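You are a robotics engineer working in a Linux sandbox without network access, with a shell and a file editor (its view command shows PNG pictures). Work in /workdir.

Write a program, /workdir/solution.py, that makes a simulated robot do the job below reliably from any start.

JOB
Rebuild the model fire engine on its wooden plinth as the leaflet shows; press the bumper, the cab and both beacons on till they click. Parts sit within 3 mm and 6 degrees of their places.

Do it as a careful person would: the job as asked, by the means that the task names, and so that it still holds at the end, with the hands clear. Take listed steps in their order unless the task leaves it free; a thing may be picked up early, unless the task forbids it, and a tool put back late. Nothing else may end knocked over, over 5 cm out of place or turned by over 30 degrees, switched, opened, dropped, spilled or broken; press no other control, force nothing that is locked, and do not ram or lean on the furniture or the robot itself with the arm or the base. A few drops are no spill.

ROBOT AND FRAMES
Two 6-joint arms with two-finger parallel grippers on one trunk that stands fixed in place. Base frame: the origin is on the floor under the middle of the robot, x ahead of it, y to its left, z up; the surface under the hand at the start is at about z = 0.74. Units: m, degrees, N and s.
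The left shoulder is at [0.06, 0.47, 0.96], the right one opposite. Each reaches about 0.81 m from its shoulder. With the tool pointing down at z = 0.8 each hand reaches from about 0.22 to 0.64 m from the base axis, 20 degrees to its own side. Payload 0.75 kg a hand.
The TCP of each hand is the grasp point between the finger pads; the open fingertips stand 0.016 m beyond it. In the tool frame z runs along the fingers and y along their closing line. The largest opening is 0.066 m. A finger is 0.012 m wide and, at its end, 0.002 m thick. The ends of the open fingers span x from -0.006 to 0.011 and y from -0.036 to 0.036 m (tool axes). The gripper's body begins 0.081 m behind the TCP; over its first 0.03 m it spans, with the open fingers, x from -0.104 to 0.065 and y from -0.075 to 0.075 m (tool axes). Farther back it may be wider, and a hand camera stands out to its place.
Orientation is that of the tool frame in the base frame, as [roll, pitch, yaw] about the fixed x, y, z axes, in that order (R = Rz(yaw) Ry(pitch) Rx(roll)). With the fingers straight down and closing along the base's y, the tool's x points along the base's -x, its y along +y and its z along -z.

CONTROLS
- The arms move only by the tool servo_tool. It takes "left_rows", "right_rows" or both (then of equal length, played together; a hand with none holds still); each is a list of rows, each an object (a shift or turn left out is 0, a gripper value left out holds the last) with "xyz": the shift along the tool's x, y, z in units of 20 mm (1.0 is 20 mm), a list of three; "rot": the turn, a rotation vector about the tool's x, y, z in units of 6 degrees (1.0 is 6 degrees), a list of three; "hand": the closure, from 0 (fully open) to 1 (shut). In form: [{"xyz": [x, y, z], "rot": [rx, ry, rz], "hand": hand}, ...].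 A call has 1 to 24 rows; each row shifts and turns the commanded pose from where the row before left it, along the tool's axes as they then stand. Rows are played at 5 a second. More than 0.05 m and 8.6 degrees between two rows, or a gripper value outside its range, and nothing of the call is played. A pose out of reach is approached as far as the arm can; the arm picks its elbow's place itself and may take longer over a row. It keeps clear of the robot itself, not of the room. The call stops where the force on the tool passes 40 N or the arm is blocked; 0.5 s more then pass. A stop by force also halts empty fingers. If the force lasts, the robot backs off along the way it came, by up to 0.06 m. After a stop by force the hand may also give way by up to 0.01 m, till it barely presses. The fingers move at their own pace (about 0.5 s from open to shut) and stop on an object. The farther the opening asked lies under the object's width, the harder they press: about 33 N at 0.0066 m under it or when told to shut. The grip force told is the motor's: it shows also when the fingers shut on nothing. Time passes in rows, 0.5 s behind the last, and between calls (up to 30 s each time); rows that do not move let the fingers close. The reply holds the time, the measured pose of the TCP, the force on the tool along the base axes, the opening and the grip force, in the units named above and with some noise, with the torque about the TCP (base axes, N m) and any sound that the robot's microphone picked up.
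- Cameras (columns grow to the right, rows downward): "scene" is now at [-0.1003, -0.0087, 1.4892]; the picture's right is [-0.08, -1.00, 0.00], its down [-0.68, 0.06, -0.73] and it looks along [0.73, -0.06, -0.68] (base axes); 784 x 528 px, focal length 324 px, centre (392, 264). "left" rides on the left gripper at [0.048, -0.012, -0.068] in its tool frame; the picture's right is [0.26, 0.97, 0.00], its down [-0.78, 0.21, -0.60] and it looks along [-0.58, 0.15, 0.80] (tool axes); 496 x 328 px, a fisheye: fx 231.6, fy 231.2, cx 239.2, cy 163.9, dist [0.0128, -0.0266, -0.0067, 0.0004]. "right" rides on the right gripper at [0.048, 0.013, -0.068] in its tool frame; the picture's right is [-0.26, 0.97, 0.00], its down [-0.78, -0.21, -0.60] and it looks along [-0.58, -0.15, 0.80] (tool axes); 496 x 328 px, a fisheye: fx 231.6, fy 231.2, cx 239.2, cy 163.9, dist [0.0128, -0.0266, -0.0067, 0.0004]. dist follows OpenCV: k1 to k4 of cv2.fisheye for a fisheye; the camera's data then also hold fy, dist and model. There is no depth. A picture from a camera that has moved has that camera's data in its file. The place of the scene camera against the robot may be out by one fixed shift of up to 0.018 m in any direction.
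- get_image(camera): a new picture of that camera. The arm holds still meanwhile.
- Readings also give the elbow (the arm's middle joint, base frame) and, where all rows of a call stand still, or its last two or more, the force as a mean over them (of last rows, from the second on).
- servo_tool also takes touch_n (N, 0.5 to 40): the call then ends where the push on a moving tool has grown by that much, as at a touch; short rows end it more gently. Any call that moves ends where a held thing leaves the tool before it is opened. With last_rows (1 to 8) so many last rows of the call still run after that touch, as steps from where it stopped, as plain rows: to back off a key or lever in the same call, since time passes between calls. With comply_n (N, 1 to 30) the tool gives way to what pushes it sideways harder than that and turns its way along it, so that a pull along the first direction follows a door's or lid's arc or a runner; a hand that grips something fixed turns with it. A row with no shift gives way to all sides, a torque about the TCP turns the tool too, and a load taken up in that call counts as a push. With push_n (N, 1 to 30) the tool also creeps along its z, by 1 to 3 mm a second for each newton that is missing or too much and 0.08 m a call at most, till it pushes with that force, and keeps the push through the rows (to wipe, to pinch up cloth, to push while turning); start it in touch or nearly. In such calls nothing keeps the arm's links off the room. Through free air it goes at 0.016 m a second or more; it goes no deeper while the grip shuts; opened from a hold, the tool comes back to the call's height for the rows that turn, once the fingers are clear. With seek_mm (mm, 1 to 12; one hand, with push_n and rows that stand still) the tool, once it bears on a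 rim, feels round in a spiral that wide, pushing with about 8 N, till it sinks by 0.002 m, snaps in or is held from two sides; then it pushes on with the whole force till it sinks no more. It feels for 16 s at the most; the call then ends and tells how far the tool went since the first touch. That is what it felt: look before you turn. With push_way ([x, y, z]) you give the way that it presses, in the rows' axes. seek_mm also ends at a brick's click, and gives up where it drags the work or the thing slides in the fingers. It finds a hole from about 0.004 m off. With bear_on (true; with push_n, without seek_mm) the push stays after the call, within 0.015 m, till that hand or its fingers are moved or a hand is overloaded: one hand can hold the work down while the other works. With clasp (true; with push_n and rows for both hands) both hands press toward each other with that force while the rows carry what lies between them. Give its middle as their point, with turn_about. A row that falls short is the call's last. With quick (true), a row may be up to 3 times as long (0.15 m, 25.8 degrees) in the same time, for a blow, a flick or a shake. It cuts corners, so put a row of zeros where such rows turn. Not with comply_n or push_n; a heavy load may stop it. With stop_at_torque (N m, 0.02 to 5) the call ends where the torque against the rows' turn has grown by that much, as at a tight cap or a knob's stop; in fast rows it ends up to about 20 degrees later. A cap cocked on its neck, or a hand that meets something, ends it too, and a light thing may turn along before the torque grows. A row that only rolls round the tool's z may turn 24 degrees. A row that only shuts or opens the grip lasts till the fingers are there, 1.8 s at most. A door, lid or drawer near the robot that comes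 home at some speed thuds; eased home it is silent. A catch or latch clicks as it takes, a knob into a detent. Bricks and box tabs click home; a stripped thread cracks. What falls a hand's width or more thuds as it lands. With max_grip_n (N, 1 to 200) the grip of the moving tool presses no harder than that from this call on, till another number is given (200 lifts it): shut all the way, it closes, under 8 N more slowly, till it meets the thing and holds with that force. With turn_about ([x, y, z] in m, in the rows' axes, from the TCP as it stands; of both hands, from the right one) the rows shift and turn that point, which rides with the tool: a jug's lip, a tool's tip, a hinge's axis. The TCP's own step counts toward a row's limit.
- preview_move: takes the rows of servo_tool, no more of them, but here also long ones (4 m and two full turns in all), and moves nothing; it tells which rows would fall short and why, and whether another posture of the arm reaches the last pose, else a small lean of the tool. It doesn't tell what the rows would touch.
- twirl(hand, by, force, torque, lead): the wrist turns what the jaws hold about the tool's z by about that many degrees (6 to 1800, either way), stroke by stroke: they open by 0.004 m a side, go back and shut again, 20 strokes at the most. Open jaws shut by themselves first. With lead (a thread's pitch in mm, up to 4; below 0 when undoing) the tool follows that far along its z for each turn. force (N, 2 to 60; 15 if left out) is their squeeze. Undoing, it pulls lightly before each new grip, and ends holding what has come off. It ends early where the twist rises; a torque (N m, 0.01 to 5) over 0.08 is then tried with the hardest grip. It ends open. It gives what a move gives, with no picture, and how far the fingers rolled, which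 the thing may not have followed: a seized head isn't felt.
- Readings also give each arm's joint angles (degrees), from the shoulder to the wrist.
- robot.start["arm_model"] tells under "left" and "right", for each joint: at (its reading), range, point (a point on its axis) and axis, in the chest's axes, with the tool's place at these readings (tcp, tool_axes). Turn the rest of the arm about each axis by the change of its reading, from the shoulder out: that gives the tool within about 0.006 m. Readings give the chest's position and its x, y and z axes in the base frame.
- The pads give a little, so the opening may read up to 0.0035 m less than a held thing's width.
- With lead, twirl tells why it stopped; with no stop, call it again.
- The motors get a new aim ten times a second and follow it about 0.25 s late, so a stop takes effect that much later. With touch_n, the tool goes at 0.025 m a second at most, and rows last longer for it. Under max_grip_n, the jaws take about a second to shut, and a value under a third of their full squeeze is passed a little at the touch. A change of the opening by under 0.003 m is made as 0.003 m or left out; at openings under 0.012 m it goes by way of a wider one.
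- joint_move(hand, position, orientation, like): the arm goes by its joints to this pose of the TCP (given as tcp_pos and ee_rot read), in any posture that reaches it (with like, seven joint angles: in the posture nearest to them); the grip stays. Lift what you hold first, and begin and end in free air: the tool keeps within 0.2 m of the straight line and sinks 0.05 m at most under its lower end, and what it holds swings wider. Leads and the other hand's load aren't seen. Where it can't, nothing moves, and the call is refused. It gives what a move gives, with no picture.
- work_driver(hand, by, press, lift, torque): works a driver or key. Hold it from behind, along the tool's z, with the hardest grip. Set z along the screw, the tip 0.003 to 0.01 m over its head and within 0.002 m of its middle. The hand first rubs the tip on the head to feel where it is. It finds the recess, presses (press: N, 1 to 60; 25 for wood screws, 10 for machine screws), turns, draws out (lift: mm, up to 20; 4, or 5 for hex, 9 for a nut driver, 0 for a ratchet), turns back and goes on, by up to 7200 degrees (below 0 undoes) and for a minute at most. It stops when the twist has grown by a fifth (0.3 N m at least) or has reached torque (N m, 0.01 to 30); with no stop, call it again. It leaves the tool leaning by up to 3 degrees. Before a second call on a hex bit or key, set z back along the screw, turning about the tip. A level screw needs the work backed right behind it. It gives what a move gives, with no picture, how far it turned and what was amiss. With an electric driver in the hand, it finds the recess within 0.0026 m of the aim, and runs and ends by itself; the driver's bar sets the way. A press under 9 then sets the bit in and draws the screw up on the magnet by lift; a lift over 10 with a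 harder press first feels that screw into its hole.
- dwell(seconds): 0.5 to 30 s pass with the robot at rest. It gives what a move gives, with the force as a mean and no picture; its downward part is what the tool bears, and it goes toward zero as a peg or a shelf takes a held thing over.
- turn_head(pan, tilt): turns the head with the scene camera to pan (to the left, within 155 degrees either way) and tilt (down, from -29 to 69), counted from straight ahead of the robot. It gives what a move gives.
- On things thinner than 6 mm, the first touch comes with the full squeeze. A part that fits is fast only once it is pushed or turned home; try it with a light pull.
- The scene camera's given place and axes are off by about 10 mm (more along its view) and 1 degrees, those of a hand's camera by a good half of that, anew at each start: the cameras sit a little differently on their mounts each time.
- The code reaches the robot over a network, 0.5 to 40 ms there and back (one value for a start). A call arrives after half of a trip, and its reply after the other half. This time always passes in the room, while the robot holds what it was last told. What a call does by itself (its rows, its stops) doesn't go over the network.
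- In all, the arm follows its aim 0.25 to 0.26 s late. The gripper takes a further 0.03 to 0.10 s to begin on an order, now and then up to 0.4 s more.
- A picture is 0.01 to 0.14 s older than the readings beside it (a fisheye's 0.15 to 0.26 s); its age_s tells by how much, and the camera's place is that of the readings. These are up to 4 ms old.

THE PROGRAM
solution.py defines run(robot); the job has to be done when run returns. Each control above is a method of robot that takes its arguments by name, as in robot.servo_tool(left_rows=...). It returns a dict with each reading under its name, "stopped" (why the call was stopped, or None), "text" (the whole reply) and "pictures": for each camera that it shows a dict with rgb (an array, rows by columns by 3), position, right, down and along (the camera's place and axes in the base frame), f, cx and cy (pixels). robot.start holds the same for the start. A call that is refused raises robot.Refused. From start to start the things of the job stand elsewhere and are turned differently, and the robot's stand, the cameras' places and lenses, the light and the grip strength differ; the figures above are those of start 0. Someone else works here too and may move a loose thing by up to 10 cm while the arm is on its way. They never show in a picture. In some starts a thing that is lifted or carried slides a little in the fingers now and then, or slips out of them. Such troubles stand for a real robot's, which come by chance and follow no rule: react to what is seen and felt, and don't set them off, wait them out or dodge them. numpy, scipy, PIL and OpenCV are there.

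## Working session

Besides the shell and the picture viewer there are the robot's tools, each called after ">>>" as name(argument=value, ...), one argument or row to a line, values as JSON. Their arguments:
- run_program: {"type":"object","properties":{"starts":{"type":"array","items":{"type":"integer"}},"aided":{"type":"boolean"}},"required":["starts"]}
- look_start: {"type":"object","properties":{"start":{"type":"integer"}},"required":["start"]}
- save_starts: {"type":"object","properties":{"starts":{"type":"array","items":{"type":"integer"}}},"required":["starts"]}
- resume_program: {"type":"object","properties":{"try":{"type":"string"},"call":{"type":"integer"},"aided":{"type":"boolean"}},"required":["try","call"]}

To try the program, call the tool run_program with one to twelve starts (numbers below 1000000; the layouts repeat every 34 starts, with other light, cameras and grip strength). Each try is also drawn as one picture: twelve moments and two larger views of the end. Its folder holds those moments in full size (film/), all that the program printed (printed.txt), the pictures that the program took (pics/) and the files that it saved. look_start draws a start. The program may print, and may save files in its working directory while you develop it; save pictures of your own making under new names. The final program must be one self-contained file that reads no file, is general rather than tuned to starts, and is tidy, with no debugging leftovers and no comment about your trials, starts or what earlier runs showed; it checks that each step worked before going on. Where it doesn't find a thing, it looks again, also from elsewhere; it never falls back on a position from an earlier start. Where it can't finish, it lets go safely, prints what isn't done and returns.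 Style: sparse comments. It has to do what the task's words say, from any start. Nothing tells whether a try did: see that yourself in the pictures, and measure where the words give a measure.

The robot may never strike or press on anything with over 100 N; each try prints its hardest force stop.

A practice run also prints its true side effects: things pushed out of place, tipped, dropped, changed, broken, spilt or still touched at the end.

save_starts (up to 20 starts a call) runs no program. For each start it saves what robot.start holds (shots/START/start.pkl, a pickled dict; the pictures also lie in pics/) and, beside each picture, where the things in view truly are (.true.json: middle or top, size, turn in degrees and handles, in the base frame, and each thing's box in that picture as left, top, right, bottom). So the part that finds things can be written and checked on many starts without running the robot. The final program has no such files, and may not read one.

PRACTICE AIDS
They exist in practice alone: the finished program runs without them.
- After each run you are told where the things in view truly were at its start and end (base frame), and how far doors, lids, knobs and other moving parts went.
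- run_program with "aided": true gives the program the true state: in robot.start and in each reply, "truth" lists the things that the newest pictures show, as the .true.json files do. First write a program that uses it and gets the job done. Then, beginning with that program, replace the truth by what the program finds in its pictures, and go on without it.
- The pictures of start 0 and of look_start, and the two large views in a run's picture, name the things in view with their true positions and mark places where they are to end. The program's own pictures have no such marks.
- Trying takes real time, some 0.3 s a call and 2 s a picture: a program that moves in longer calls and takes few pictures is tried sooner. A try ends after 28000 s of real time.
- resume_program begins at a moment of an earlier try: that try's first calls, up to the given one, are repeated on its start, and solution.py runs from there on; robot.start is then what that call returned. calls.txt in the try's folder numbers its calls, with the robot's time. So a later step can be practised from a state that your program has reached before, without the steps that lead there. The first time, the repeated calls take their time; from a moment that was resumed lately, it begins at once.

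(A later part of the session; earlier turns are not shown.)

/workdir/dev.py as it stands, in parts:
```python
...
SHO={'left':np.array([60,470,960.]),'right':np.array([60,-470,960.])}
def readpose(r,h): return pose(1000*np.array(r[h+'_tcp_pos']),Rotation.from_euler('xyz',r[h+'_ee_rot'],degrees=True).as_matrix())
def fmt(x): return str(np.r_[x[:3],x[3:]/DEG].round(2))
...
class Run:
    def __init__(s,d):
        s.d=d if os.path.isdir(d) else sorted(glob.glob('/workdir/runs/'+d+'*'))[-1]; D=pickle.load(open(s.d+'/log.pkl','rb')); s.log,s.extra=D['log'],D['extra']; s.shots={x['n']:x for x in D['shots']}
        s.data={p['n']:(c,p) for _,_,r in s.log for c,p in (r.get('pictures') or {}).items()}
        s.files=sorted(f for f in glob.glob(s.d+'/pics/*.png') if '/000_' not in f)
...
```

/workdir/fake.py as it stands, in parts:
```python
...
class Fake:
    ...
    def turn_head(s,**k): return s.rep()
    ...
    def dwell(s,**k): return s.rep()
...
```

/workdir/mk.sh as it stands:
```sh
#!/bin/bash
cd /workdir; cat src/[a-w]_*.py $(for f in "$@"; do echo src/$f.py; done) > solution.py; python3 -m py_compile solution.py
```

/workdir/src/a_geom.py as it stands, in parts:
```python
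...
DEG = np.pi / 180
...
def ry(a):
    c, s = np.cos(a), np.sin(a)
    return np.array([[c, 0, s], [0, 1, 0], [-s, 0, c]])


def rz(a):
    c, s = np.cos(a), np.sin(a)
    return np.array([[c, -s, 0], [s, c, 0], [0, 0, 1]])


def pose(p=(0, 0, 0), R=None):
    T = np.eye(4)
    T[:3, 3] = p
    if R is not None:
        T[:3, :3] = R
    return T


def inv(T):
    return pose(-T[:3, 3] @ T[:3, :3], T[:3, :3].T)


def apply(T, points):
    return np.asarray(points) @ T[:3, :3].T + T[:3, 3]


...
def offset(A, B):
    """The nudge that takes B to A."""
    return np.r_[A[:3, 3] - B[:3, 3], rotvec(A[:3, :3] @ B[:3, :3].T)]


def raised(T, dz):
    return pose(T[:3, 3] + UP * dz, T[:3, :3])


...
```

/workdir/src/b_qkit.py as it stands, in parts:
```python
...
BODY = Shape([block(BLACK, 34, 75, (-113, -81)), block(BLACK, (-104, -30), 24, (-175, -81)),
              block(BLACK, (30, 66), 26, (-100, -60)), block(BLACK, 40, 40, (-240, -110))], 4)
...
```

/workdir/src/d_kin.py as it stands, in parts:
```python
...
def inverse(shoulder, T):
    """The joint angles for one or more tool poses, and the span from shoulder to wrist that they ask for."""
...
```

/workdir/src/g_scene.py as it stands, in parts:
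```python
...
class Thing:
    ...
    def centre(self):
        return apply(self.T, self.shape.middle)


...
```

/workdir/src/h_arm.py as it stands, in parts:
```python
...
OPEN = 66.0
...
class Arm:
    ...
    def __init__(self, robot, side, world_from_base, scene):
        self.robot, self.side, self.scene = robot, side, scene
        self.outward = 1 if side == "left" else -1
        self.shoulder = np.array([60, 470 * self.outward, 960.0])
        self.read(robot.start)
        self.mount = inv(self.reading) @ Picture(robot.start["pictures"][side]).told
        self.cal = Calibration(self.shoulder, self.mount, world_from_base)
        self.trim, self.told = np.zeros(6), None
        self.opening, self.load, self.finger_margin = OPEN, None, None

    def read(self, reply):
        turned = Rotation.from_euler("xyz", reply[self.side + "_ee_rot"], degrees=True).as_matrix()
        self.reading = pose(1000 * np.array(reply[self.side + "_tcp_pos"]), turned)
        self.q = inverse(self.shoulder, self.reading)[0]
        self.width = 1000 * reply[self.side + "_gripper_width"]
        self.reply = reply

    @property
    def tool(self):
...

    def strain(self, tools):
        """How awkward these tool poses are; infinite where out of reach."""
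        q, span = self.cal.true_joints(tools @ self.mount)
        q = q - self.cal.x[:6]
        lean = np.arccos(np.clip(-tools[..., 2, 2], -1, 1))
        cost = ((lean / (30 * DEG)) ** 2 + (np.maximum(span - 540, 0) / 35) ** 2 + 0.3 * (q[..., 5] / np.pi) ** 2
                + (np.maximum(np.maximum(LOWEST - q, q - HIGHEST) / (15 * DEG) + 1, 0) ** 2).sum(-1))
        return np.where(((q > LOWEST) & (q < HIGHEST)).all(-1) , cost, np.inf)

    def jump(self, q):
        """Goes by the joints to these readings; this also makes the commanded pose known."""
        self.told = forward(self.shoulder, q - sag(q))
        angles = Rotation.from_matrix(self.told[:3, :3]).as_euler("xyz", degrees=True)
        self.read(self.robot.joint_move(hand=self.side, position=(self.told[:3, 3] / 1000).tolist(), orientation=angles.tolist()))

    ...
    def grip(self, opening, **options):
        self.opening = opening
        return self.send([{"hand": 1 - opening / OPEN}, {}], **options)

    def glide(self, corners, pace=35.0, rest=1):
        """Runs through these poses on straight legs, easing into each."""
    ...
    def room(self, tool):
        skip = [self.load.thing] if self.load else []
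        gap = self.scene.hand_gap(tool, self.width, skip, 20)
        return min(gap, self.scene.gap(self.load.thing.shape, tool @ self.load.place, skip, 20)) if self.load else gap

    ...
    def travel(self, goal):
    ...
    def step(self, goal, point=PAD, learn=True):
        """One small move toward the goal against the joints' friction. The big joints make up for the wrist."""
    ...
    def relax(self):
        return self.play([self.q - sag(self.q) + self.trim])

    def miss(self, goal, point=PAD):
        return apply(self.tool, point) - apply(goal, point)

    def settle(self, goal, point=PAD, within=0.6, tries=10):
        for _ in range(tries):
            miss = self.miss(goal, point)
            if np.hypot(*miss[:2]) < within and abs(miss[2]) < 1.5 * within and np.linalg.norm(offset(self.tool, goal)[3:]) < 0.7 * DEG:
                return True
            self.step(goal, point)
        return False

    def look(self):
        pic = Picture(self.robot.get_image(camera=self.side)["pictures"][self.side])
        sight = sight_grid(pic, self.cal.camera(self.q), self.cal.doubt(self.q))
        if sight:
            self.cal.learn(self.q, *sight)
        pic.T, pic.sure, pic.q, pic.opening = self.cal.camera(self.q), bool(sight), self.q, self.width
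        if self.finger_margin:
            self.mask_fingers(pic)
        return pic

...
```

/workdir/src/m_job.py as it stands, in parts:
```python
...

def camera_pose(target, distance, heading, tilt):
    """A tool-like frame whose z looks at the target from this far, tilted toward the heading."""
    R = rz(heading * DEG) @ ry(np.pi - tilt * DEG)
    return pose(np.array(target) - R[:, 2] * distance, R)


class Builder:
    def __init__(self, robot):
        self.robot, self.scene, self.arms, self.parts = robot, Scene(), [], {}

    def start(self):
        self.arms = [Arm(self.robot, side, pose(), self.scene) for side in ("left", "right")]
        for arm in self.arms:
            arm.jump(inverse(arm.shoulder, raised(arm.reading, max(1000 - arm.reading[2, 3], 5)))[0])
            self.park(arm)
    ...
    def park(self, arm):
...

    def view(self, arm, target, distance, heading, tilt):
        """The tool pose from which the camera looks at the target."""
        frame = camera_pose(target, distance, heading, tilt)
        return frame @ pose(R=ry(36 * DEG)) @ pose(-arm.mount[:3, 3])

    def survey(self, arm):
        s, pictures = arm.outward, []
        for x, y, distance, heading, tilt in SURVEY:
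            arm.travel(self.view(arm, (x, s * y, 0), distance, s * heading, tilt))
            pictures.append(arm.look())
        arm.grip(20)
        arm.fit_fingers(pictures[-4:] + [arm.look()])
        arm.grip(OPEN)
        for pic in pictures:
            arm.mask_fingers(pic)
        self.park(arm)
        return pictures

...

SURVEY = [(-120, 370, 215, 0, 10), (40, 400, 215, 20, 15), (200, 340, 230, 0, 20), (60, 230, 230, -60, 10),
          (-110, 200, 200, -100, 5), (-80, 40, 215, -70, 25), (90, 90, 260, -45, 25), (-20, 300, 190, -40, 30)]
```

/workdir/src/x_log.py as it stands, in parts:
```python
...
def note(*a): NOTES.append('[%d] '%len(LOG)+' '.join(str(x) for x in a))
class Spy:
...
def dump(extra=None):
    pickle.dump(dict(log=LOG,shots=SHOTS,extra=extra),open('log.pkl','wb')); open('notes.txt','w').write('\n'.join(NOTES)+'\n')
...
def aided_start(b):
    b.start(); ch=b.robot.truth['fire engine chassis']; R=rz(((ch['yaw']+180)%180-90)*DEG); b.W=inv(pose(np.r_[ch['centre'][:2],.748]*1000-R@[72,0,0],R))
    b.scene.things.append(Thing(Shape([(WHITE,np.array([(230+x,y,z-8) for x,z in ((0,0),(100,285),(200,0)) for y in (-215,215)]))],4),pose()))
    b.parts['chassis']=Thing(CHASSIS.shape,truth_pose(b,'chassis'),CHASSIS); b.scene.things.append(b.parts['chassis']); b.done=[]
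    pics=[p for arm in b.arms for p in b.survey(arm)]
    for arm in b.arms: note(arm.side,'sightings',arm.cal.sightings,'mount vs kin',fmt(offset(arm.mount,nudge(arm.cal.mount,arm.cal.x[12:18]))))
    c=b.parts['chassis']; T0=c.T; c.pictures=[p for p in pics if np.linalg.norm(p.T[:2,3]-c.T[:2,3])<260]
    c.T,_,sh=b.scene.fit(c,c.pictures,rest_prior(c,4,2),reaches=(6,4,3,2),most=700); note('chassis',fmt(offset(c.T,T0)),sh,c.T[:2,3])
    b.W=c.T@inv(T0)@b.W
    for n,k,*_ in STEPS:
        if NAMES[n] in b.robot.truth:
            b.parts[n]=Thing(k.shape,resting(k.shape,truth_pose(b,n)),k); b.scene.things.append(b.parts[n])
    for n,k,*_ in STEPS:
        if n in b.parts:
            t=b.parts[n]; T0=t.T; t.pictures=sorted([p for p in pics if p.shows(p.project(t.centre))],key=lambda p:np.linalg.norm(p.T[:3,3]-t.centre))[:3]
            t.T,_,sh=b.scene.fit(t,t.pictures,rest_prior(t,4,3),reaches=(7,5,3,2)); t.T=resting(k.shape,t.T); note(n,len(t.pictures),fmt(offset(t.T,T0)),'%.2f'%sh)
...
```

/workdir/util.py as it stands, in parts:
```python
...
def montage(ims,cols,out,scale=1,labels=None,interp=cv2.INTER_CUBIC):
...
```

View /workdir/v/a.png

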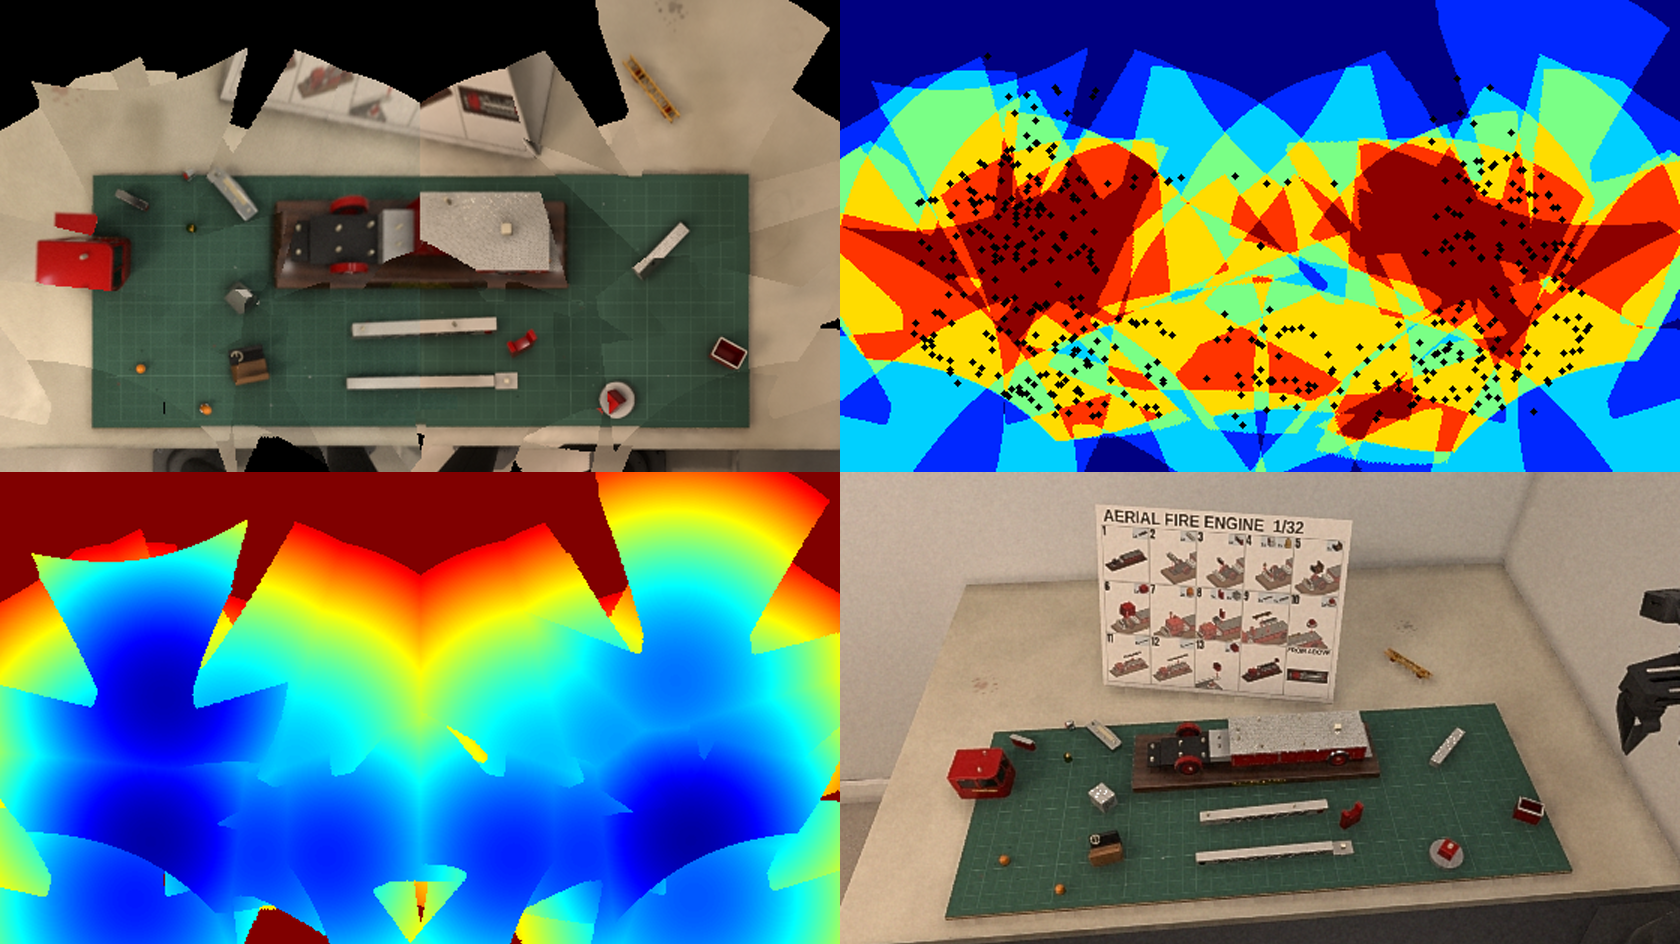

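```bash
cd /workdir; python3 - <<'E'
import re
s=open('src/h_arm.py').read()
s=s.replace('''        self.shoulder = np.array([60, 470 * self.outward, 960.0])
''','''        self.shoulder = np.array([60, 470 * self.outward, 960.0])
        self.sounds = ""
''')
s=s.replace('''        self.reply = reply
''','''        self.reply = reply
        self.sounds += reply.get("heard") or ""
''')
s=s.replace('''    def strain(self, tools):''','''    def strain(self, tools, upright=1.0):''')
s=s.replace('''cost = ((lean / (30 * DEG)) ** 2 +''','''cost = (upright * (lean / (30 * DEG)) ** 2 +''')
s=s.replace("all(-1) , cost","all(-1), cost")
s=s.replace('''    def look(self):
''','''    def vantage(self, target, distance, heading, tilt):
        """A free pose, as near to the wish as may be, from which the camera looks at the target."""
        tools, costs = [], []
        for swing, dip, farther in itertools.product((0, 20, -20, 45, -45, 80, -80), (0, 10, -10, 20, 30), (1, 1.2, 1.45)):
            R = rz((heading + swing) * DEG) @ ry(np.pi - (tilt + dip) * DEG)
            tools.append(pose(target - R[:, 2] * distance * farther, R @ ry(36 * DEG)) @ pose(-self.mount[:3, 3]))
            costs.append((swing / 30) ** 2 + (dip / 12) ** 2 + 6 * (farther - 1))
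        costs = costs + self.strain(np.array(tools), 0.1)
        return next((tools[i] for i in np.argsort(costs) if costs[i] < np.inf and self.room(tools[i]) > 14), None)

    def look(self):
        self.read(self.robot.dwell(seconds=0.5))
''')
open('src/h_arm.py','w').write(s)
s=open('src/m_job.py').read()
a=s.index('    def view(self'); b=s.index('    def survey(self')
s=s[:a]+s[b:]
a=s.index('def camera_pose'); b=s.index('class Builder')
s=s[:a]+s[b:]
s=s.replace('''            arm.travel(self.view(arm, (x, s * y, 0), distance, s * heading, tilt))
            pictures.append(arm.look())
''','''            view = arm.vantage(np.array([x, s * y, 0]), distance, s * heading, tilt)
            if view is not None:
                arm.travel(view)
                pictures.append(arm.look())
''')
a=s.index('SURVEY = [')
s=s[:a]+'''SURVEY = [(-120, 370, 215, 0, 10), (40, 400, 215, 20, 15), (250, 400, 230, 0, 42), (270, 270, 240, -20, 45),
          (130, 300, 200, -30, 25), (90, 90, 260, -45, 25), (-60, 10, 230, -70, 35), (-110, 170, 200, -100, 10),
          (20, 210, 200, -60, 15), (-20, 300, 190, -40, 30)]
'''
open('src/m_job.py','w').write(s)
s=open('src/x_log.py').read()
s=s.replace("np.array([(230+x,y,z-8) for x,z in ((0,0),(100,285),(200,0)) for y in (-215,215)])","np.array([(205+x,y,z-8) for x,z in ((0,0),(100,285),(200,0)) for y in (-290,290)])")
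open('src/x_log.py','w').write(s)
E
cat > src/y3.py <<'E'


def touch(b,arm):
    best=None
    for x,y in itertools.product(range(-130,60,20),range(180,400,20)):
        R=rz(np.arctan2(arm.outward*(y-470),x+380))@ry(np.pi); T=pose(np.array([x,arm.outward*y,0.])-R@[3.9,0,16],R)
        g=min(np.linalg.norm(t.centre[:2]-T[:2,3])-t.shape.radius for t in b.scene.things[2:])
        c=float(arm.strain(T))-min(g,60)/10
        if best is None or c<best[0]: best=(c,T)
    T=best[1]; tip=np.array([3.9,0,16])
    arm.travel(raised(T,40)); arm.look(); arm.grip(0,max_grip_n=25); arm.glide([raised(T,14)]); arm.settle(raised(T,8),tip,within=1); arm.look()
    for dz in (5,3,1.5,0,-1.5,-3,-4.5): arm.step(raised(T,dz),tip,learn=dz>1); note('   down',dz,arm.miss(T,tip),arm.reply[arm.side+'_force'])
    pic=arm.look(); note('TOUCH',arm.side,pic.sure,arm.miss(T,tip),'cam',arm.mount[:3,3],offset(arm.tool,T)[3:]/DEG)
    arm.relax(); pic=arm.look(); note('TOUCH2',arm.side,pic.sure,arm.miss(T,tip))
    arm.glide([raised(T,50)]); arm.grip(OPEN); b.park(arm)
def run(robot):
    b=Builder(Spy(robot)); extra={}
    try:
        aided_start(b); extra=dict(W=b.W,truth=dict(b.robot.truth),overview=b.overview.T,parts={n:t.T for n,t in b.parts.items()},cal=[a.cal for a in ()])
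        for arm in b.arms: touch(b,arm)
        robot.turn_head(pan=120,tilt=0)
        for arm in b.arms: q=arm.q.copy(); q[0]=arm.outward*50*DEG; arm.jump(q)
    except Exception: note(traceback.format_exc()); print(traceback.format_exc())
    finally: dump(extra)
E
grep -n "def \|dwell" fake.py | head -20; ./mk.sh x_log y3; time python3 fake.py 1 | tail -5; grep -v "look" /tmp/fk/notes.txt | tail -8
```

```text
7:    def __init__(s,n):
11:    def rep(s):
16:    def joint_move(s,hand,position,orientation): s.T[hand]=pose(1000*np.array(position),Rotation.from_euler('xyz',orientation,degrees=True).as_matrix()); return s.rep()
17:    def servo_tool(s,**k):
24:    def turn_head(s,**k): return s.rep()
25:    def preview_move(s,**k): return s.rep()
26:    def dwell(s,**k): return s.rep()
27:    def get_image(s,camera): return dict(pictures={camera:s.start['pictures'][camera]},text='',stopped=None)
[127]    down 3 [-0.29 -0.07  6.71] [0.4, -0.6, 0.6]
[128]    down 1.5 [ 0.6   0.12 -0.6 ] [0.4, -0.6, 0.6]
[129]    down 0 [-0.29 -0.07  3.73] [0.4, -0.6, 0.6]
[130]    down -1.5 [-0.38 -0.11 -2.61] [0.4, -0.6, 0.6]
[131]    down -3 [-0.25 -0.06  0.76] [0.4, -0.6, 0.6]
[132]    down -4.5 [-0.39 -0.11 -5.62] [0.4, -0.6, 0.6]
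[134] TOUCH right True [-0.39 -0.11 -5.62] cam [ 47.31  14.23 -71.82] [-0.05  0.49  0.01]
[137] TOUCH2 right True [-1.06 -0.29 -4.28]
real	0m5.915s
user	0m5.826s
sys	0m0.157s
```

>>> run_program(
  starts=[1,3,4,5,9,21,22,28,33,14],
  aided=true,
)

```text
start 1: the program ran to its end; ended at 156 s after 130 calls; force stops 1, the hardest at 40 N; side effects: none; picture: runs/015_start1/film.png
truly, at the start (base frame, m): fire engine chassis middle [0.59, -0.062, 0.784], turned -90.0 degrees; headlight panel middle [0.737, 0.249, 0.749], turned -99.0 degrees; brass bell middle [0.585, 0.207, 0.756], turned 18.0 degrees; cab interior middle [0.632, 0.35, 0.765], turned 143.0 degrees; engine cover middle [0.502, 0.246, 0.761], turned 149.0 degrees; tool locker middle [0.674, -0.366, 0.755], turned 16.0 degrees; yellow ladder middle [0.586, -0.421, 0.755], turned 71.0 degrees; boom cradle middle [0.437, -0.353, 0.767], turned -115.0 degrees; boom turret middle [0.441, -0.266, 0.764], turned 26.0 degrees; main boom middle [0.488, 0.074, 0.758], turned -103.0 degrees; basket boom middle [0.378, -0.16, 0.754], turned 89.0 degrees; rescue basket middle [0.468, -0.488, 0.76], turned -122.0 degrees; front bumper middle [0.654, 0.27, 0.756], turned -51.0 degrees; fire engine cab middle [0.425, 0.351, 0.778], turned 26.0 degrees; amber beacon middle [0.375, 0.233, 0.755], turned -53.0 degrees; amber beacon middle [0.398, 0.184, 0.755], turned -127.0 degrees
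truly, at the end (base frame, m): fire engine chassis middle [0.59, -0.062, 0.784], turned -90.0 degrees; brass bell middle [0.585, 0.207, 0.756], turned 18.0 degrees; siren middle [0.678, 0.178, 0.758], turned 5.0 degrees; engine cover middle [0.502, 0.246, 0.761], turned 149.0 degrees; boom cradle middle [0.437, -0.353, 0.767], turned -115.0 degrees; boom turret middle [0.441, -0.266, 0.764], turned 26.0 degrees; main boom middle [0.488, 0.074, 0.758], turned -103.0 degrees; basket boom middle [0.378, -0.16, 0.754], turned 89.0 degrees; fire engine cab middle [0.425, 0.351, 0.778], turned 26.0 degrees

start 3: the program ran to its end; ended at 151 s after 129 calls; force stops 1, the hardest at 41 N; side effects: none; picture: runs/015_start3/film.png
truly, at the start (base frame, m): fire engine chassis middle [0.454, -0.076, 0.784], turned -92.0 degrees; headlight panel middle [0.58, 0.254, 0.744], turned 59.0 degrees; brass bell middle [0.525, 0.229, 0.756], turned 162.0 degrees; cab interior middle [0.318, 0.177, 0.765], turned -9.0 degrees; engine cover middle [0.381, 0.176, 0.761], turned -131.0 degrees; tool locker middle [0.533, -0.177, 0.755], turned -89.0 degrees; yellow ladder middle [0.485, -0.313, 0.755], turned 10.0 degrees; boom cradle middle [0.29, -0.316, 0.767], turned -83.0 degrees; boom turret middle [0.274, -0.41, 0.764], turned -52.0 degrees; main boom middle [0.344, -0.078, 0.758], turned -89.0 degrees; basket boom middle [0.274, -0.086, 0.754], turned -91.0 degrees; rescue basket middle [0.36, -0.443, 0.76], turned 18.0 degrees; front bumper middle [0.45, 0.27, 0.756], turned -175.0 degrees; fire engine cab middle [0.475, 0.375, 0.776], turned 0.0 degrees; amber beacon middle [0.346, 0.226, 0.755], turned 22.0 degrees; amber beacon middle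 [0.359, 0.099, 0.755], turned -120.0 degrees
truly, at the end (base frame, m): fire engine chassis middle [0.454, -0.076, 0.784], turned -92.0 degrees; headlight panel middle [0.58, 0.254, 0.744], turned 59.0 degrees; cab interior middle [0.318, 0.177, 0.765], turned -9.0 degrees; engine cover middle [0.381, 0.176, 0.761], turned -131.0 degrees; tool locker middle [0.533, -0.177, 0.755], turned -89.0 degrees; yellow ladder middle [0.485, -0.313, 0.755], turned 10.0 degrees; boom cradle middle [0.29, -0.316, 0.767], turned -83.0 degrees; boom turret middle [0.274, -0.41, 0.764], turned -52.0 degrees; main boom middle [0.344, -0.078, 0.758], turned -89.0 degrees; basket boom middle [0.274, -0.086, 0.754], turned -91.0 degrees; rescue basket middle [0.36, -0.443, 0.76], turned 18.0 degrees; front bumper middle [0.45, 0.27, 0.756], turned -175.0 degrees; fire engine cab middle [0.475, 0.375, 0.776], turned 0.0 degrees; amber beacon middle [0.346, 0.226, 0.755], turned 22.0 degrees

start 4: the program ran to its end; ended at 156 s after 129 calls; force stops 1, the hardest at 40 N; side effects: none; picture: runs/015_start4/film.png
truly, at the start (base frame, m): fire engine chassis middle [0.509, -0.1, 0.784], turned -91.0 degrees; headlight panel middle [0.482, 0.272, 0.757], turned 105.0 degrees; brass bell middle [0.571, 0.238, 0.756], turned -98.0 degrees; siren middle [0.623, 0.221, 0.746], turned 74.0 degrees; cab interior middle [0.431, 0.194, 0.765], turned -49.0 degrees; engine cover middle [0.407, 0.067, 0.761], turned 101.0 degrees; tool locker middle [0.728, -0.367, 0.747], turned -86.0 degrees; yellow ladder middle [0.644, -0.331, 0.747], turned 26.0 degrees; boom cradle middle [0.314, -0.303, 0.767], turned 128.0 degrees; boom turret middle [0.336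, -0.227, 0.764], turned -178.0 degrees; main boom middle [0.397, -0.387, 0.758], turned -2.0 degrees; basket boom middle [0.325, -0.072, 0.754], turned -90.0 degrees; rescue basket middle [0.488, -0.462, 0.76], turned 91.0 degrees; front bumper middle [0.591, -0.11, 0.756], turned 178.0 degrees; fire engine cab middle [0.371, 0.34, 0.778], turned 138.0 degrees; amber beacon middle [0.378, 0.209, 0.755], turned 122.0 degrees
truly, at the end (base frame, m): fire engine chassis middle [0.509, -0.1, 0.784], turned -91.0 degrees; cab interior middle [0.431, 0.194, 0.765], turned -49.0 degrees; tool locker middle [0.728, -0.367, 0.747], turned -86.0 degrees; boom cradle middle [0.314, -0.303, 0.767], turned 128.0 degrees; boom turret middle [0.336, -0.227, 0.764], turned -178.0 degrees; main boom middle [0.397, -0.387, 0.758], turned -2.0 degrees; basket boom middle [0.325, -0.072, 0.754], turned -90.0 degrees; rescue basket middle [0.488, -0.462, 0.76], turned 91.0 degrees; fire engine cab middle [0.372, 0.34, 0.778], turned 138.0 degrees; amber beacon middle [0.378, 0.209, 0.755], turned 122.0 degrees; amber beacon middle [0.282, 0.139, 0.755], turned -59.0 degrees

start 5: the program ran to its end; ended at 155 s after 128 calls; force stops 1, the hardest at 40 N; side effects: none; picture: runs/015_start5/film.png
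truly, at the start (base frame, m): fire engine chassis middle [0.52, -0.043, 0.784], turned 92.0 degrees; headlight panel middle [0.511, 0.192, 0.757], turned -2.0 degrees; siren middle [0.545, 0.283, 0.758], turned 94.0 degrees; cab interior middle [0.441, 0.206, 0.765], turned 111.0 degrees; engine cover middle [0.325, 0.22, 0.761], turned -55.0 degrees; tool locker middle [0.536, -0.435, 0.755], turned 65.0 degrees; yellow ladder middle [0.526, -0.297, 0.755], turned -43.0 degrees; boom cradle middle [0.361, 0.088, 0.767], turned 92.0 degrees; boom turret middle [0.424, -0.468, 0.764], turned -18.0 degrees; main boom middle [0.403, -0.118, 0.758], turned 106.0 degrees; basket boom middle [0.303, -0.21, 0.754], turned 94.0 degrees; rescue basket middle [0.311, -0.415, 0.76], turned -11.0 degrees; front bumper middle [0.715, 0.232, 0.748], turned 161.0 degrees; fire engine cab middle [0.412, 0.294, 0.778], turned -97.0 degrees; amber beacon middle [0.411, 0.119, 0.755], turned -84.0 degrees; amber beacon middle [0.427, 0.001, 0.755], turned -117.0 degrees
truly, at the end (base frame, m): fire engine chassis middle [0.52, -0.043, 0.784], turned 92.0 degrees; engine cover middle [0.325, 0.22, 0.761], turned -55.0 degrees; yellow ladder middle [0.526, -0.297, 0.755], turned -43.0 degrees; boom cradle middle [0.361, 0.088, 0.767], turned 92.0 degrees; boom turret middle [0.424, -0.468, 0.764], turned -18.0 degrees; main boom middle [0.403, -0.118, 0.758], turned 106.0 degrees; basket boom middle [0.303, -0.21, 0.754], turned 94.0 degrees; rescue basket middle [0.311, -0.415, 0.76], turned -11.0 degrees; fire engine cab middle [0.412, 0.294, 0.778], turned -97.0 degrees; amber beacon middle [0.411, 0.119, 0.755], turned -84.0 degrees; amber beacon middle [0.427, 0.001, 0.755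], turned -117.0 degrees

start 9: the program ran to its end; ended at 156 s after 126 calls; force stops 1, the hardest at 40 N; side effects: none; picture: runs/015_start9/film.png
truly, at the start (base frame, m): fire engine chassis middle [0.561, -0.047, 0.784], turned -90.0 degrees; headlight panel middle [0.539, 0.178, 0.757], turned -87.0 degrees; brass bell middle [0.652, 0.12, 0.756], turned 69.0 degrees; siren middle [0.671, 0.209, 0.75], turned -100.0 degrees; cab interior middle [0.365, 0.265, 0.765], turned -55.0 degrees; engine cover middle [0.35, 0.18, 0.761], turned 40.0 degrees; tool locker middle [0.636, -0.394, 0.755], turned 14.0 degrees; yellow ladder middle [0.671, -0.318, 0.752], turned -42.0 degrees; boom cradle middle [0.476, -0.311, 0.767], turned 105.0 degrees; boom turret middle [0.499, -0.476, 0.764], turned -43.0 degrees; main boom middle [0.451, -0.052, 0.758], turned -88.0 degrees; basket boom middle [0.369, -0.111, 0.754], turned -105.0 degrees; rescue basket middle [0.395, -0.449, 0.76], turned 135.0 degrees; front bumper middle [0.611, 0.25, 0.756], turned -169.0 degrees; fire engine cab middle [0.473, 0.386, 0.778], turned -145.0 degrees; green work board middle [0.489, -0.047, 0.744], turned -90.0 degrees
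truly, at the end (base frame, m): fire engine chassis middle [0.561, -0.047, 0.784], turned -90.0 degrees; headlight panel middle [0.539, 0.178, 0.757], turned -87.0 degrees; brass bell middle [0.652, 0.12, 0.756], turned 69.0 degrees; cab interior middle [0.365, 0.265, 0.765], turned -55.0 degrees; engine cover middle [0.35, 0.18, 0.761], turned 40.0 degrees; tool locker middle [0.636, -0.394, 0.755], turned 14.0 degrees; yellow ladder middle [0.671, -0.318, 0.752], turned -42.0 degrees; boom cradle middle [0.476, -0.311, 0.767], turned 105.0 degrees; main boom middle [0.451, -0.052, 0.758], turned -88.0 degrees; basket boom middle [0.369, -0.111, 0.754], turned -105.0 degrees; rescue basket middle [0.395, -0.449, 0.76], turned 135.0 degrees; fire engine cab middle [0.473, 0.386, 0.778], turned -145.0 degrees; amber beacon middle [0.631, 0.35, 0.755], turned -80.0 degrees; amber beacon middle [0.571, 0.367, 0.755], turned -106.0 degrees

start 21: the program ran to its end; ended at 153 s after 128 calls; force stops 0; side effects: none; picture: runs/015_start21/film.png
truly, at the start (base frame, m): fire engine chassis middle [0.461, -0.097, 0.784], turned -90.0 degrees; headlight panel middle [0.48, 0.291, 0.757], turned -3.0 degrees; brass bell middle [0.59, 0.211, 0.748], turned -117.0 degrees; siren middle [0.663, 0.214, 0.75], turned 61.0 degrees; cab interior middle [0.276, 0.205, 0.765], turned 179.0 degrees; engine cover middle [0.255, 0.149, 0.761], turned 33.0 degrees; tool locker middle [0.579, -0.425, 0.753], turned 171.0 degrees; yellow ladder middle [0.475, -0.38, 0.755], turned 116.0 degrees; boom cradle middle [0.404, -0.511, 0.767], turned -55.0 degrees; boom turret middle [0.374, -0.336, 0.764], turned 81.0 degrees; main boom middle [0.332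, -0.094, 0.758], turned 66.0 degrees; basket boom middle [0.285, -0.411, 0.754], turned 102.0 degrees; rescue basket middle [0.279, -0.252, 0.76], turned -57.0 degrees; front bumper middle [0.452, 0.146, 0.756], turned -91.0 degrees; fire engine cab middle [0.307, 0.287, 0.778], turned -15.0 degrees; amber beacon middle [0.438, 0.355, 0.747], turned 142.0 degrees
truly, at the end (base frame, m): fire engine chassis middle [0.461, -0.097, 0.784], turned -90.0 degrees; headlight panel middle [0.48, 0.291, 0.757], turned -3.0 degrees; cab interior middle [0.276, 0.205, 0.765], turned 179.0 degrees; engine cover middle [0.255, 0.149, 0.761], turned 33.0 degrees; tool locker middle [0.579, -0.424, 0.753], turned 171.0 degrees; yellow ladder middle [0.475, -0.38, 0.755], turned 116.0 degrees; boom cradle middle [0.404, -0.511, 0.767], turned -54.0 degrees; boom turret middle [0.374, -0.336, 0.764], turned 81.0 degrees; main boom middle [0.332, -0.094, 0.758], turned 66.0 degrees; basket boom middle [0.285, -0.411, 0.754], turned 102.0 degrees; rescue basket middle [0.279, -0.252, 0.76], turned -57.0 degrees; front bumper middle [0.452, 0.146, 0.756], turned -91.0 degrees; fire engine cab middle [0.307, 0.287, 0.778], turned -15.0 degrees; amber beacon middle [0.526, 0.302, 0.755], turned -142.0 degrees; amber beacon middle [0.438, 0.355, 0.747], turned 142.0 degrees

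start 22: the program ran to its end; ended at 159 s after 131 calls; force stops 1, the hardest at 41 N; side effects: none; picture: runs/015_start22/film.png
truly, at the start (base frame, m): fire engine chassis middle [0.495, -0.054, 0.784], turned -89.0 degrees; headlight panel middle [0.501, 0.283, 0.757], turned 137.0 degrees; brass bell middle [0.627, 0.247, 0.748], turned -48.0 degrees; siren middle [0.485, 0.171, 0.758], turned -73.0 degrees; cab interior middle [0.334, 0.357, 0.765], turned -51.0 degrees; engine cover middle [0.305, 0.208, 0.761], turned -106.0 degrees; tool locker middle [0.662, -0.337, 0.747], turned 59.0 degrees; yellow ladder middle [0.486, -0.371, 0.755], turned -58.0 degrees; boom cradle middle [0.387, -0.351, 0.767], turned -70.0 degrees; boom turret middle [0.357, -0.294, 0.764], turned -52.0 degrees; main boom middle [0.369, -0.046, 0.758], turned 88.0 degrees; basket boom middle [0.315, -0.07, 0.754], turned -88.0 degrees; rescue basket middle [0.367, -0.413, 0.76], turned 27.0 degrees; front bumper middle [0.506, 0.209, 0.756], turned -93.0 degrees; fire engine cab middle [0.583, 0.344, 0.778], turned 66.0 degrees; amber beacon middle [0.366, 0.194, 0.755], turned -38.0 degrees
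truly, at the end (base frame, m): fire engine chassis middle [0.495, -0.054, 0.784], turned -89.0 degrees; headlight panel middle [0.501, 0.282, 0.757], turned 137.0 degrees; brass bell middle [0.627, 0.247, 0.748], turned -48.0 degrees; engine cover middle [0.305, 0.207, 0.761], turned -106.0 degrees; yellow ladder middle [0.486, -0.371, 0.755], turned -58.0 degrees; boom cradle middle [0.387, -0.351, 0.767], turned -70.0 degrees; boom turret middle [0.357, -0.294, 0.764], turned -52.0 degrees; main boom middle [0.369, -0.046, 0.758], turned 88.0 degrees; basket boom middle [0.315, -0.07, 0.754], turned -88.0 degrees; rescue basket middle [0.367, -0.413, 0.76], turned 27.0 degrees; front bumper middle [0.506, 0.209, 0.756], turned -93.0 degrees; fire engine cab middle [0.583, 0.344, 0.778], turned 66.0 degrees; amber beacon middle [0.366, 0.194, 0.755], turned -38.0 degrees; amber beacon middle [0.373, 0.254, 0.755], turned 133.0 degrees

start 28: the program ran to its end; ended at 161 s after 129 calls; force stops 1, the hardest at 40 N; side effects: none; picture: runs/015_start28/film.png
truly, at the start (base frame, m): fire engine chassis middle [0.55, -0.14, 0.784], turned -91.0 degrees; headlight panel middle [0.572, 0.08, 0.757], turned -103.0 degrees; siren middle [0.631, 0.246, 0.758], turned -148.0 degrees; cab interior middle [0.375, 0.122, 0.765], turned -82.0 degrees; engine cover middle [0.355, 0.199, 0.761], turned 72.0 degrees; tool locker middle [0.714, -0.373, 0.747], turned -173.0 degrees; yellow ladder middle [0.605, -0.486, 0.755], turned -88.0 degrees; boom cradle middle [0.356, -0.438, 0.767], turned 102.0 degrees; boom turret middle [0.407, -0.385, 0.764], turned -75.0 degrees; main boom middle [0.426, -0.095, 0.758], turned -78.0 degrees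; basket boom middle [0.37, -0.151, 0.754], turned -90.0 degrees; rescue basket middle [0.359, -0.294, 0.76], turned 86.0 degrees; front bumper middle [0.604, 0.149, 0.756], turned 5.0 degrees; fire engine cab middle [0.468, 0.164, 0.778], turned -124.0 degrees; amber beacon middle [0.468, 0.289, 0.755], turned -64.0 degrees; amber beacon middle [0.334, -0.185, 0.755], turned -150.0 degrees
truly, at the end (base frame, m): fire engine chassis middle [0.55, -0.14, 0.784], turned -91.0 degrees; cab interior middle [0.375, 0.122, 0.765], turned -82.0 degrees; boom cradle middle [0.356, -0.438, 0.767], turned 102.0 degrees; boom turret middle [0.407, -0.385, 0.764], turned -75.0 degrees; basket boom middle [0.37, -0.151, 0.754], turned -90.0 degrees; rescue basket middle [0.359, -0.294, 0.76], turned 86.0 degrees; front bumper middle [0.604, 0.149, 0.756], turned 5.0 degrees; fire engine cab middle [0.468, 0.164, 0.778], turned -124.0 degrees; amber beacon middle [0.334, -0.185, 0.755], turned -150.0 degrees

start 33: the program ran to its end; ended at 152 s after 128 calls; force stops 1, the hardest at 40 N; side effects: none; picture: runs/015_start33/film.png
truly, at the start (base frame, m): fire engine chassis middle [0.511, -0.047, 0.784], turned -90.0 degrees; headlight panel middle [0.53, 0.32, 0.757], turned 90.0 degrees; brass bell middle [0.478, 0.173, 0.756], turned 70.0 degrees; siren middle [0.591, 0.122, 0.758], turned 108.0 degrees; cab interior middle [0.368, 0.254, 0.765], turned 125.0 degrees; engine cover middle [0.384, 0.171, 0.761], turned -139.0 degrees; tool locker middle [0.543, -0.371, 0.755], turned -110.0 degrees; yellow ladder middle [0.516, -0.294, 0.755], turned 0.0 degrees; boom cradle middle [0.375, -0.357, 0.767], turned 53.0 degrees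; boom turret middle [0.382, -0.26, 0.764], turned 82.0 degrees; main boom middle [0.386, 0.011, 0.758], turned -89.0 degrees; basket boom middle [0.331, -0.062, 0.754], turned -89.0 degrees; rescue basket middle [0.35, -0.459, 0.76], turned 61.0 degrees; front bumper middle [0.552, 0.265, 0.756], turned -73.0 degrees; fire engine cab middle [0.394, 0.415, 0.775], turned -6.0 degrees; amber beacon middle [0.47, 0.362, 0.755], turned -35.0 degrees
truly, at the end (base frame, m): fire engine chassis middle [0.511, -0.047, 0.784], turned -90.0 degrees; cab interior middle [0.368, 0.254, 0.765], turned 125.0 degrees; engine cover middle [0.384, 0.171, 0.761], turned -139.0 degrees; yellow ladder middle [0.516, -0.294, 0.755], turned 0.0 degrees; boom cradle middle [0.375, -0.357, 0.767], turned 53.0 degrees; boom turret middle [0.382, -0.26, 0.764], turned 82.0 degrees; main boom middle [0.386, 0.011, 0.758], turned -89.0 degrees; basket boom middle [0.331, -0.062, 0.754], turned -89.0 degrees; rescue basket middle [0.35, -0.459, 0.76], turned 61.0 degrees; fire engine cab middle [0.394, 0.415, 0.775], turned -6.0 degrees; amber beacon middle [0.442, 0.307, 0.755], turned 98.0 degrees

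start 14: the program ran to its end; ended at 156 s after 128 calls; force stops 1, the hardest at 40 N; side effects: none; picture: runs/015_start14/film.png
truly, at the start (base frame, m): fire engine chassis middle [0.507, -0.036, 0.784], turned -91.0 degrees; headlight panel middle [0.542, 0.289, 0.757], turned -12.0 degrees; brass bell middle [0.512, 0.318, 0.756], turned 176.0 degrees; siren middle [0.593, 0.219, 0.758], turned -129.0 degrees; cab interior middle [0.372, 0.214, 0.765], turned 149.0 degrees; engine cover middle [0.527, 0.368, 0.761], turned 78.0 degrees; tool locker middle [0.544, -0.304, 0.755], turned -173.0 degrees; yellow ladder middle [0.594, -0.412, 0.752], turned 167.0 degrees; boom cradle middle [0.337, -0.129, 0.767], turned 126.0 degrees; boom turret middle [0.402, -0.278, 0.764], turned -91.0 degrees; main boom middle [0.445, -0.346, 0.758], turned -91.0 degrees; basket boom middle [0.338, -0.32, 0.754], turned 89.0 degrees; rescue basket middle [0.4, -0.443, 0.76], turned 163.0 degrees; front bumper middle [0.632, 0.302, 0.754], turned 119.0 degrees; fire engine cab middle [0.435, 0.306, 0.778], turned -82.0 degrees; amber beacon middle [0.309, -0.007, 0.755], turned 103.0 degrees
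truly, at the end (base frame, m): fire engine chassis middle [0.507, -0.036, 0.784], turned -91.0 degrees; tool locker middle [0.544, -0.304, 0.755], turned -173.0 degrees; boom turret middle [0.402, -0.278, 0.764], turned -91.0 degrees; main boom middle [0.445, -0.346, 0.758], turned -91.0 degrees; basket boom middle [0.338, -0.32, 0.754], turned 89.0 degrees; rescue basket middle [0.4, -0.443, 0.76], turned 163.0 degrees; fire engine cab middle [0.435, 0.306, 0.778], turned -82.0 degrees; amber beacon middle [0.284, 0.151, 0.755], turned -159.0 degrees
```

```bash
cd /workdir; for s in 1 3 4 5 9 14 21 22 28 33; do echo "== $s"; grep -E ">>|TOUCH |False|Trace|sightings" runs/015_start$s/notes.txt | cut -c1-150; done
```

```text
== 1
[9]    look left 2 False -0.47 0.08 -0.50 0.09 0.10 -0.04
[76] left sightings 10 mount vs kin 0.28 1.62 -0.01 0.22 0.33 1.37
[76] right sightings 11 mount vs kin 0.37 -1.24 0.20 -0.24 0.11 -0.66
[95] TOUCH left True [ 1.07 -0.22  0.62] cam [ 55.46 -12.18 -74.75] [ 0.09 -0.25 -0.19]
[121] TOUCH right True [-0.54 -0.05  0.09] cam [ 45.56   8.78 -64.94] [0.02 0.1  0.17]
[129]    >> joint_move stopped (right hand): the force on the tool passed its limit at 40 N (the readings are from after the stop); t ['stopped (right
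== 3
[76] left sightings 11 mount vs kin 0.02 0.21 -0.38 0.02 0.24 0.43
[76] right sightings 11 mount vs kin -0.52 -0.10 0.63 -0.20 0.19 0.87
[94] TOUCH left True [-0.73  0.76  0.06] cam [ 44.89  -7.18 -61.01] [-0.1   0.21 -0.09]
[120] TOUCH right True [-0.19 -0.09  0.09] cam [ 46.39  11.47 -70.46] [ 0.05  0.   -0.03]
[128]    >> joint_move stopped (right hand): the force on the tool passed its limit at 41 N (the readings are from after the stop); t ['stopped (right
== 4
[76] left sightings 11 mount vs kin -0.18 -0.18 0.16 0.11 0.20 0.14
[76] right sightings 11 mount vs kin 0.43 -1.15 0.41 -0.50 0.06 -0.58
[95] TOUCH left True [ 0.11 -0.04  0.02] cam [ 42.83 -10.34 -68.36] [ 0.06 -0.17 -0.15]
[120] TOUCH right True [-0.66 -0.27  0.36] cam [ 46.01  12.63 -75.48] [-0.11  0.12  0.03]
[128]    >> joint_move stopped (right hand): the force on the tool passed its limit at 40 N (the readings are from after the stop); t ['stopped (right
== 5
[9]    look left 2 False -0.10 0.10 -0.10 0.00 -0.00 0.00
[44]    look right 13 False -0.10 0.00 -0.10 -0.00 0.00 -0.00
[76] left sightings 10 mount vs kin 0.02 -0.64 -0.25 -0.05 0.38 -0.06
[76] right sightings 10 mount vs kin 0.37 -0.30 -0.36 -0.30 0.22 0.18
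[95] TOUCH left True [-0.32 -0.4   0.35] cam [ 53.84 -15.06 -64.66] [-0.03  0.02  0.01]
[119] TOUCH right True [0.91 0.16 0.23] cam [ 53.19  12.62 -79.88] [ 0.38 -0.06 -0.14]
[127]    >> joint_move stopped (right hand): the force on the tool passed its limit at 40 N (the readings are from after the stop); t ['stopped (right
== 9
[76] left sightings 11 mount vs kin -0.17 -0.83 -0.31 0.01 0.27 -0.73
[76] right sightings 11 mount vs kin 0.37 0.05 -0.43 -0.22 0.18 0.53
[93] TOUCH left True [ 0.53 -0.38  0.11] cam [ 52.17  -9.78 -74.37] [ 0.   -0.24 -0.11]
[117] TOUCH right True [-0.69 -0.35 -0.05] cam [ 37.32  12.83 -66.43] [-0.13  0.17  0.04]
[125]    >> joint_move stopped (right hand): the force on the tool passed its limit at 40 N (the readings are from after the stop); t ['stopped (right
== 14
[76] left sightings 11 mount vs kin 0.17 -0.14 0.06 -0.06 0.09 0.47
[76] right sightings 11 mount vs kin 0.03 -0.34 0.36 -0.24 0.17 0.31
[95] TOUCH left True [ 1.39 -0.66  0.07] cam [ 39.22  -6.05 -65.64] [-0.25 -0.29 -0.22]
[119] TOUCH right True [0.4  0.26 0.38] cam [ 46.03   5.88 -68.85] [ 0.11 -0.2   0.07]
[127]    >> joint_move stopped (right hand): the force on the tool passed its limit at 40 N (the readings are from after the stop); t ['stopped (right
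== 21
[76] left sightings 11 mount vs kin 0.18 -0.16 0.16 -0.11 0.04 0.56
[76] right sightings 11 mount vs kin 0.68 -0.69 -0.61 -0.31 0.18 -0.17
[94] TOUCH left True [ 0.03 -0.05  0.57] cam [ 45.77  -8.55 -65.45] [ 0.16 -0.02 -0.2 ]
[119] TOUCH right True [-0.14 -0.05 -0.06] cam [ 51.57  12.82 -70.8 ] [ 0.05 -0.12 -0.09]
[127]    >> joint_move stopped (right hand): the arm was blocked (hand on something outside); the commanded pose is now the measured  ['stopped (right
== 22
[76] left sightings 11 mount vs kin 0.64 -0.32 -0.92 0.05 0.28 -0.17
[76] right sightings 11 mount vs kin 0.20 -1.61 0.52 -0.24 0.14 -1.06
[95] TOUCH left True [-0.14  0.07  0.48] cam [ 51.85 -15.01 -65.81] [-0.08 -0.02 -0.2 ]
[122] TOUCH right True [-0.81  0.05  0.26] cam [ 47.86   6.88 -66.58] [-0.01 -0.   -0.15]
[130]    >> joint_move stopped (right hand): the force on the tool passed its limit at 41 N (the readings are from after the stop); t ['stopped (right
== 28
[76] left sightings 11 mount vs kin 0.36 0.93 -1.42 0.13 0.19 1.16
[76] right sightings 11 mount vs kin 0.37 -0.04 -0.27 -0.34 0.00 0.92
[95] TOUCH left True [ 0.02 -0.52  0.3 ] cam [ 44.04 -10.66 -68.26] [ 0.    0.02 -0.09]
[120] TOUCH right True [ 0.88 -0.19 -0.13] cam [ 41.37  14.05 -65.62] [ 0.12 -0.35 -0.1 ]
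[128]    >> joint_move stopped (right hand): the force on the tool passed its limit at 40 N (the readings are from after the stop); t ['stopped (right
== 33
[76] left sightings 11 mount vs kin 0.42 -0.23 -0.23 0.27 0.36 -0.37
[76] right sightings 11 mount vs kin 0.88 -1.10 0.01 -0.12 0.15 -0.65
[95] TOUCH left True [-0.77  0.06  0.5 ] cam [ 49.21 -12.09 -76.51] [-0.03 -0.12 -0.36]
[119] TOUCH right True [ 0.17 -0.13  0.25] cam [ 46.85   8.75 -67.36] [ 0.04 -0.26  0.19]
[127]    >> joint_move stopped (right hand): the force on the tool passed its limit at 40 N (the readings are from after the stop); t ['stopped (right
```

```bash
cd /workdir
cat > t7.py <<'E'
from dev import *
ims=[]
for s in (1,3,4,5,9,14,21,22,28,33):
    r=Run('015_start%d'%s); rep=r.log[-1][2]; T=readpose(rep,'right'); W=r.extra['W']
    pts=np.vstack([apply(T,BODY.corners[BODY.corners[:,2]>-180])]); 
    print(s,T[:3,3].round(),inverse(SHO['right'],T)[0][0]/DEG,'min y base %.0f'%pts[:,1].min(),'board %.0f'%apply(W,pts)[:,1].min(),rep['right_force'],'board at',inv(W)[:2,3].round(),'find_board err',fmt(offset(r.extra['overview']@inv(r.pic(1).told),W)))
    ims.append(r.pic(1).rgb.astype(np.uint8)[30:400,40:784])
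montage(ims[:9],3,'v/a.png',.85)
E
python3 t7.py
```

```text
1 [ 270. -563.  993.] -26.015549562605422 min y base -649 board -617 [-3.6, 2.3, 1.0] board at [435. -35.] find_board err [35.16  2.57  0.08 -0.01  0.01 -0.97]
3 [ 270. -563.  992.] -26.006352544656103 min y base -649 board -602 [-2.9, 3.6, -0.8] board at [439. -47.] find_board err [10.34 -7.37  0.1  -0.02  0.01  1.03]
4 [ 268. -565.  989.] -24.456257306355404 min y base -647 board -548 [1.1, -0.1, 1.4] board at [ 438. -101.] find_board err [ -4.01 -66.74   0.01   0.     0.     0.26]
5 [ 270. -562.  994.] -26.026692493649847 min y base -649 board -589 [-3.8, 6.5, -1.6] board at [448. -48.] find_board err [16.3  -2.17 -0.   -0.    0.    1.87]
9 [ 270. -565.  991.] -24.80662620248951 min y base -648 board -601 [0.7, 0.2, 2.8] board at [489. -47.] find_board err [ 0.66 10.5   0.02 -0.03  0.01  2.01]
14 [ 270. -563.  993.] -26.015549562605422 min y base -649 board -617 [-3.6, 2.3, 1.0] board at [435. -35.] find_board err [35.16  2.57  0.08 -0.01  0.01 -0.97]
21 [ 236. -616.  990.] -40.738919880298646 min y base -700 board -602 [-2.9, 3.0, -0.2] board at [389. -97.] find_board err [ 16.44 -15.37   0.04   0.     0.01   1.05]
22 [ 267. -562.  992.] -26.444484633677888 min y base -649 board -590 [-0.7, 4.0, -0.5] board at [423. -55.] find_board err [17.36  5.06  0.1  -0.    0.01  0.53]
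28 [ 235. -615.  992.] -40.889354268059925 min y base -699 board -564 [-2.4, 2.4, -1.4] board at [ 477. -139.] find_board err [11.49 24.76  0.06 -0.01  0.01  0.07]
33 [ 270. -563.  992.] -26.006352544656103 min y base -649 board -602 [-2.9, 3.6, -0.8] board at [439. -47.] find_board err [10.34 -7.37  0.1  -0.02  0.01  1.03]
```

```bash
cd /workdir; sed -i "s#s.d=d if os.path.isdir(d) else sorted(glob.glob('/workdir/runs/'+d+'\*'))\[-1\]#s.d=d if os.path.isdir(d) else '/workdir/runs/'+d#" dev.py; python3 t7.py | cut -c1-160 | head -2
```

```text
1 [ 268. -565.  990.] -24.515725079021188 min y base -647 board -585 [-0.2, 0.2, 1.2] board at [518. -62.] find_board err [  7.51 -22.08   0.15  -0.01   0.02   
3 [ 270. -560.  994.] -24.971120882532087 min y base -645 board -575 [1.4, 0.0, 1.6] board at [382. -74.] find_board err [ 4.79 11.63  0.01 -0.01  0.   -1.48]
```

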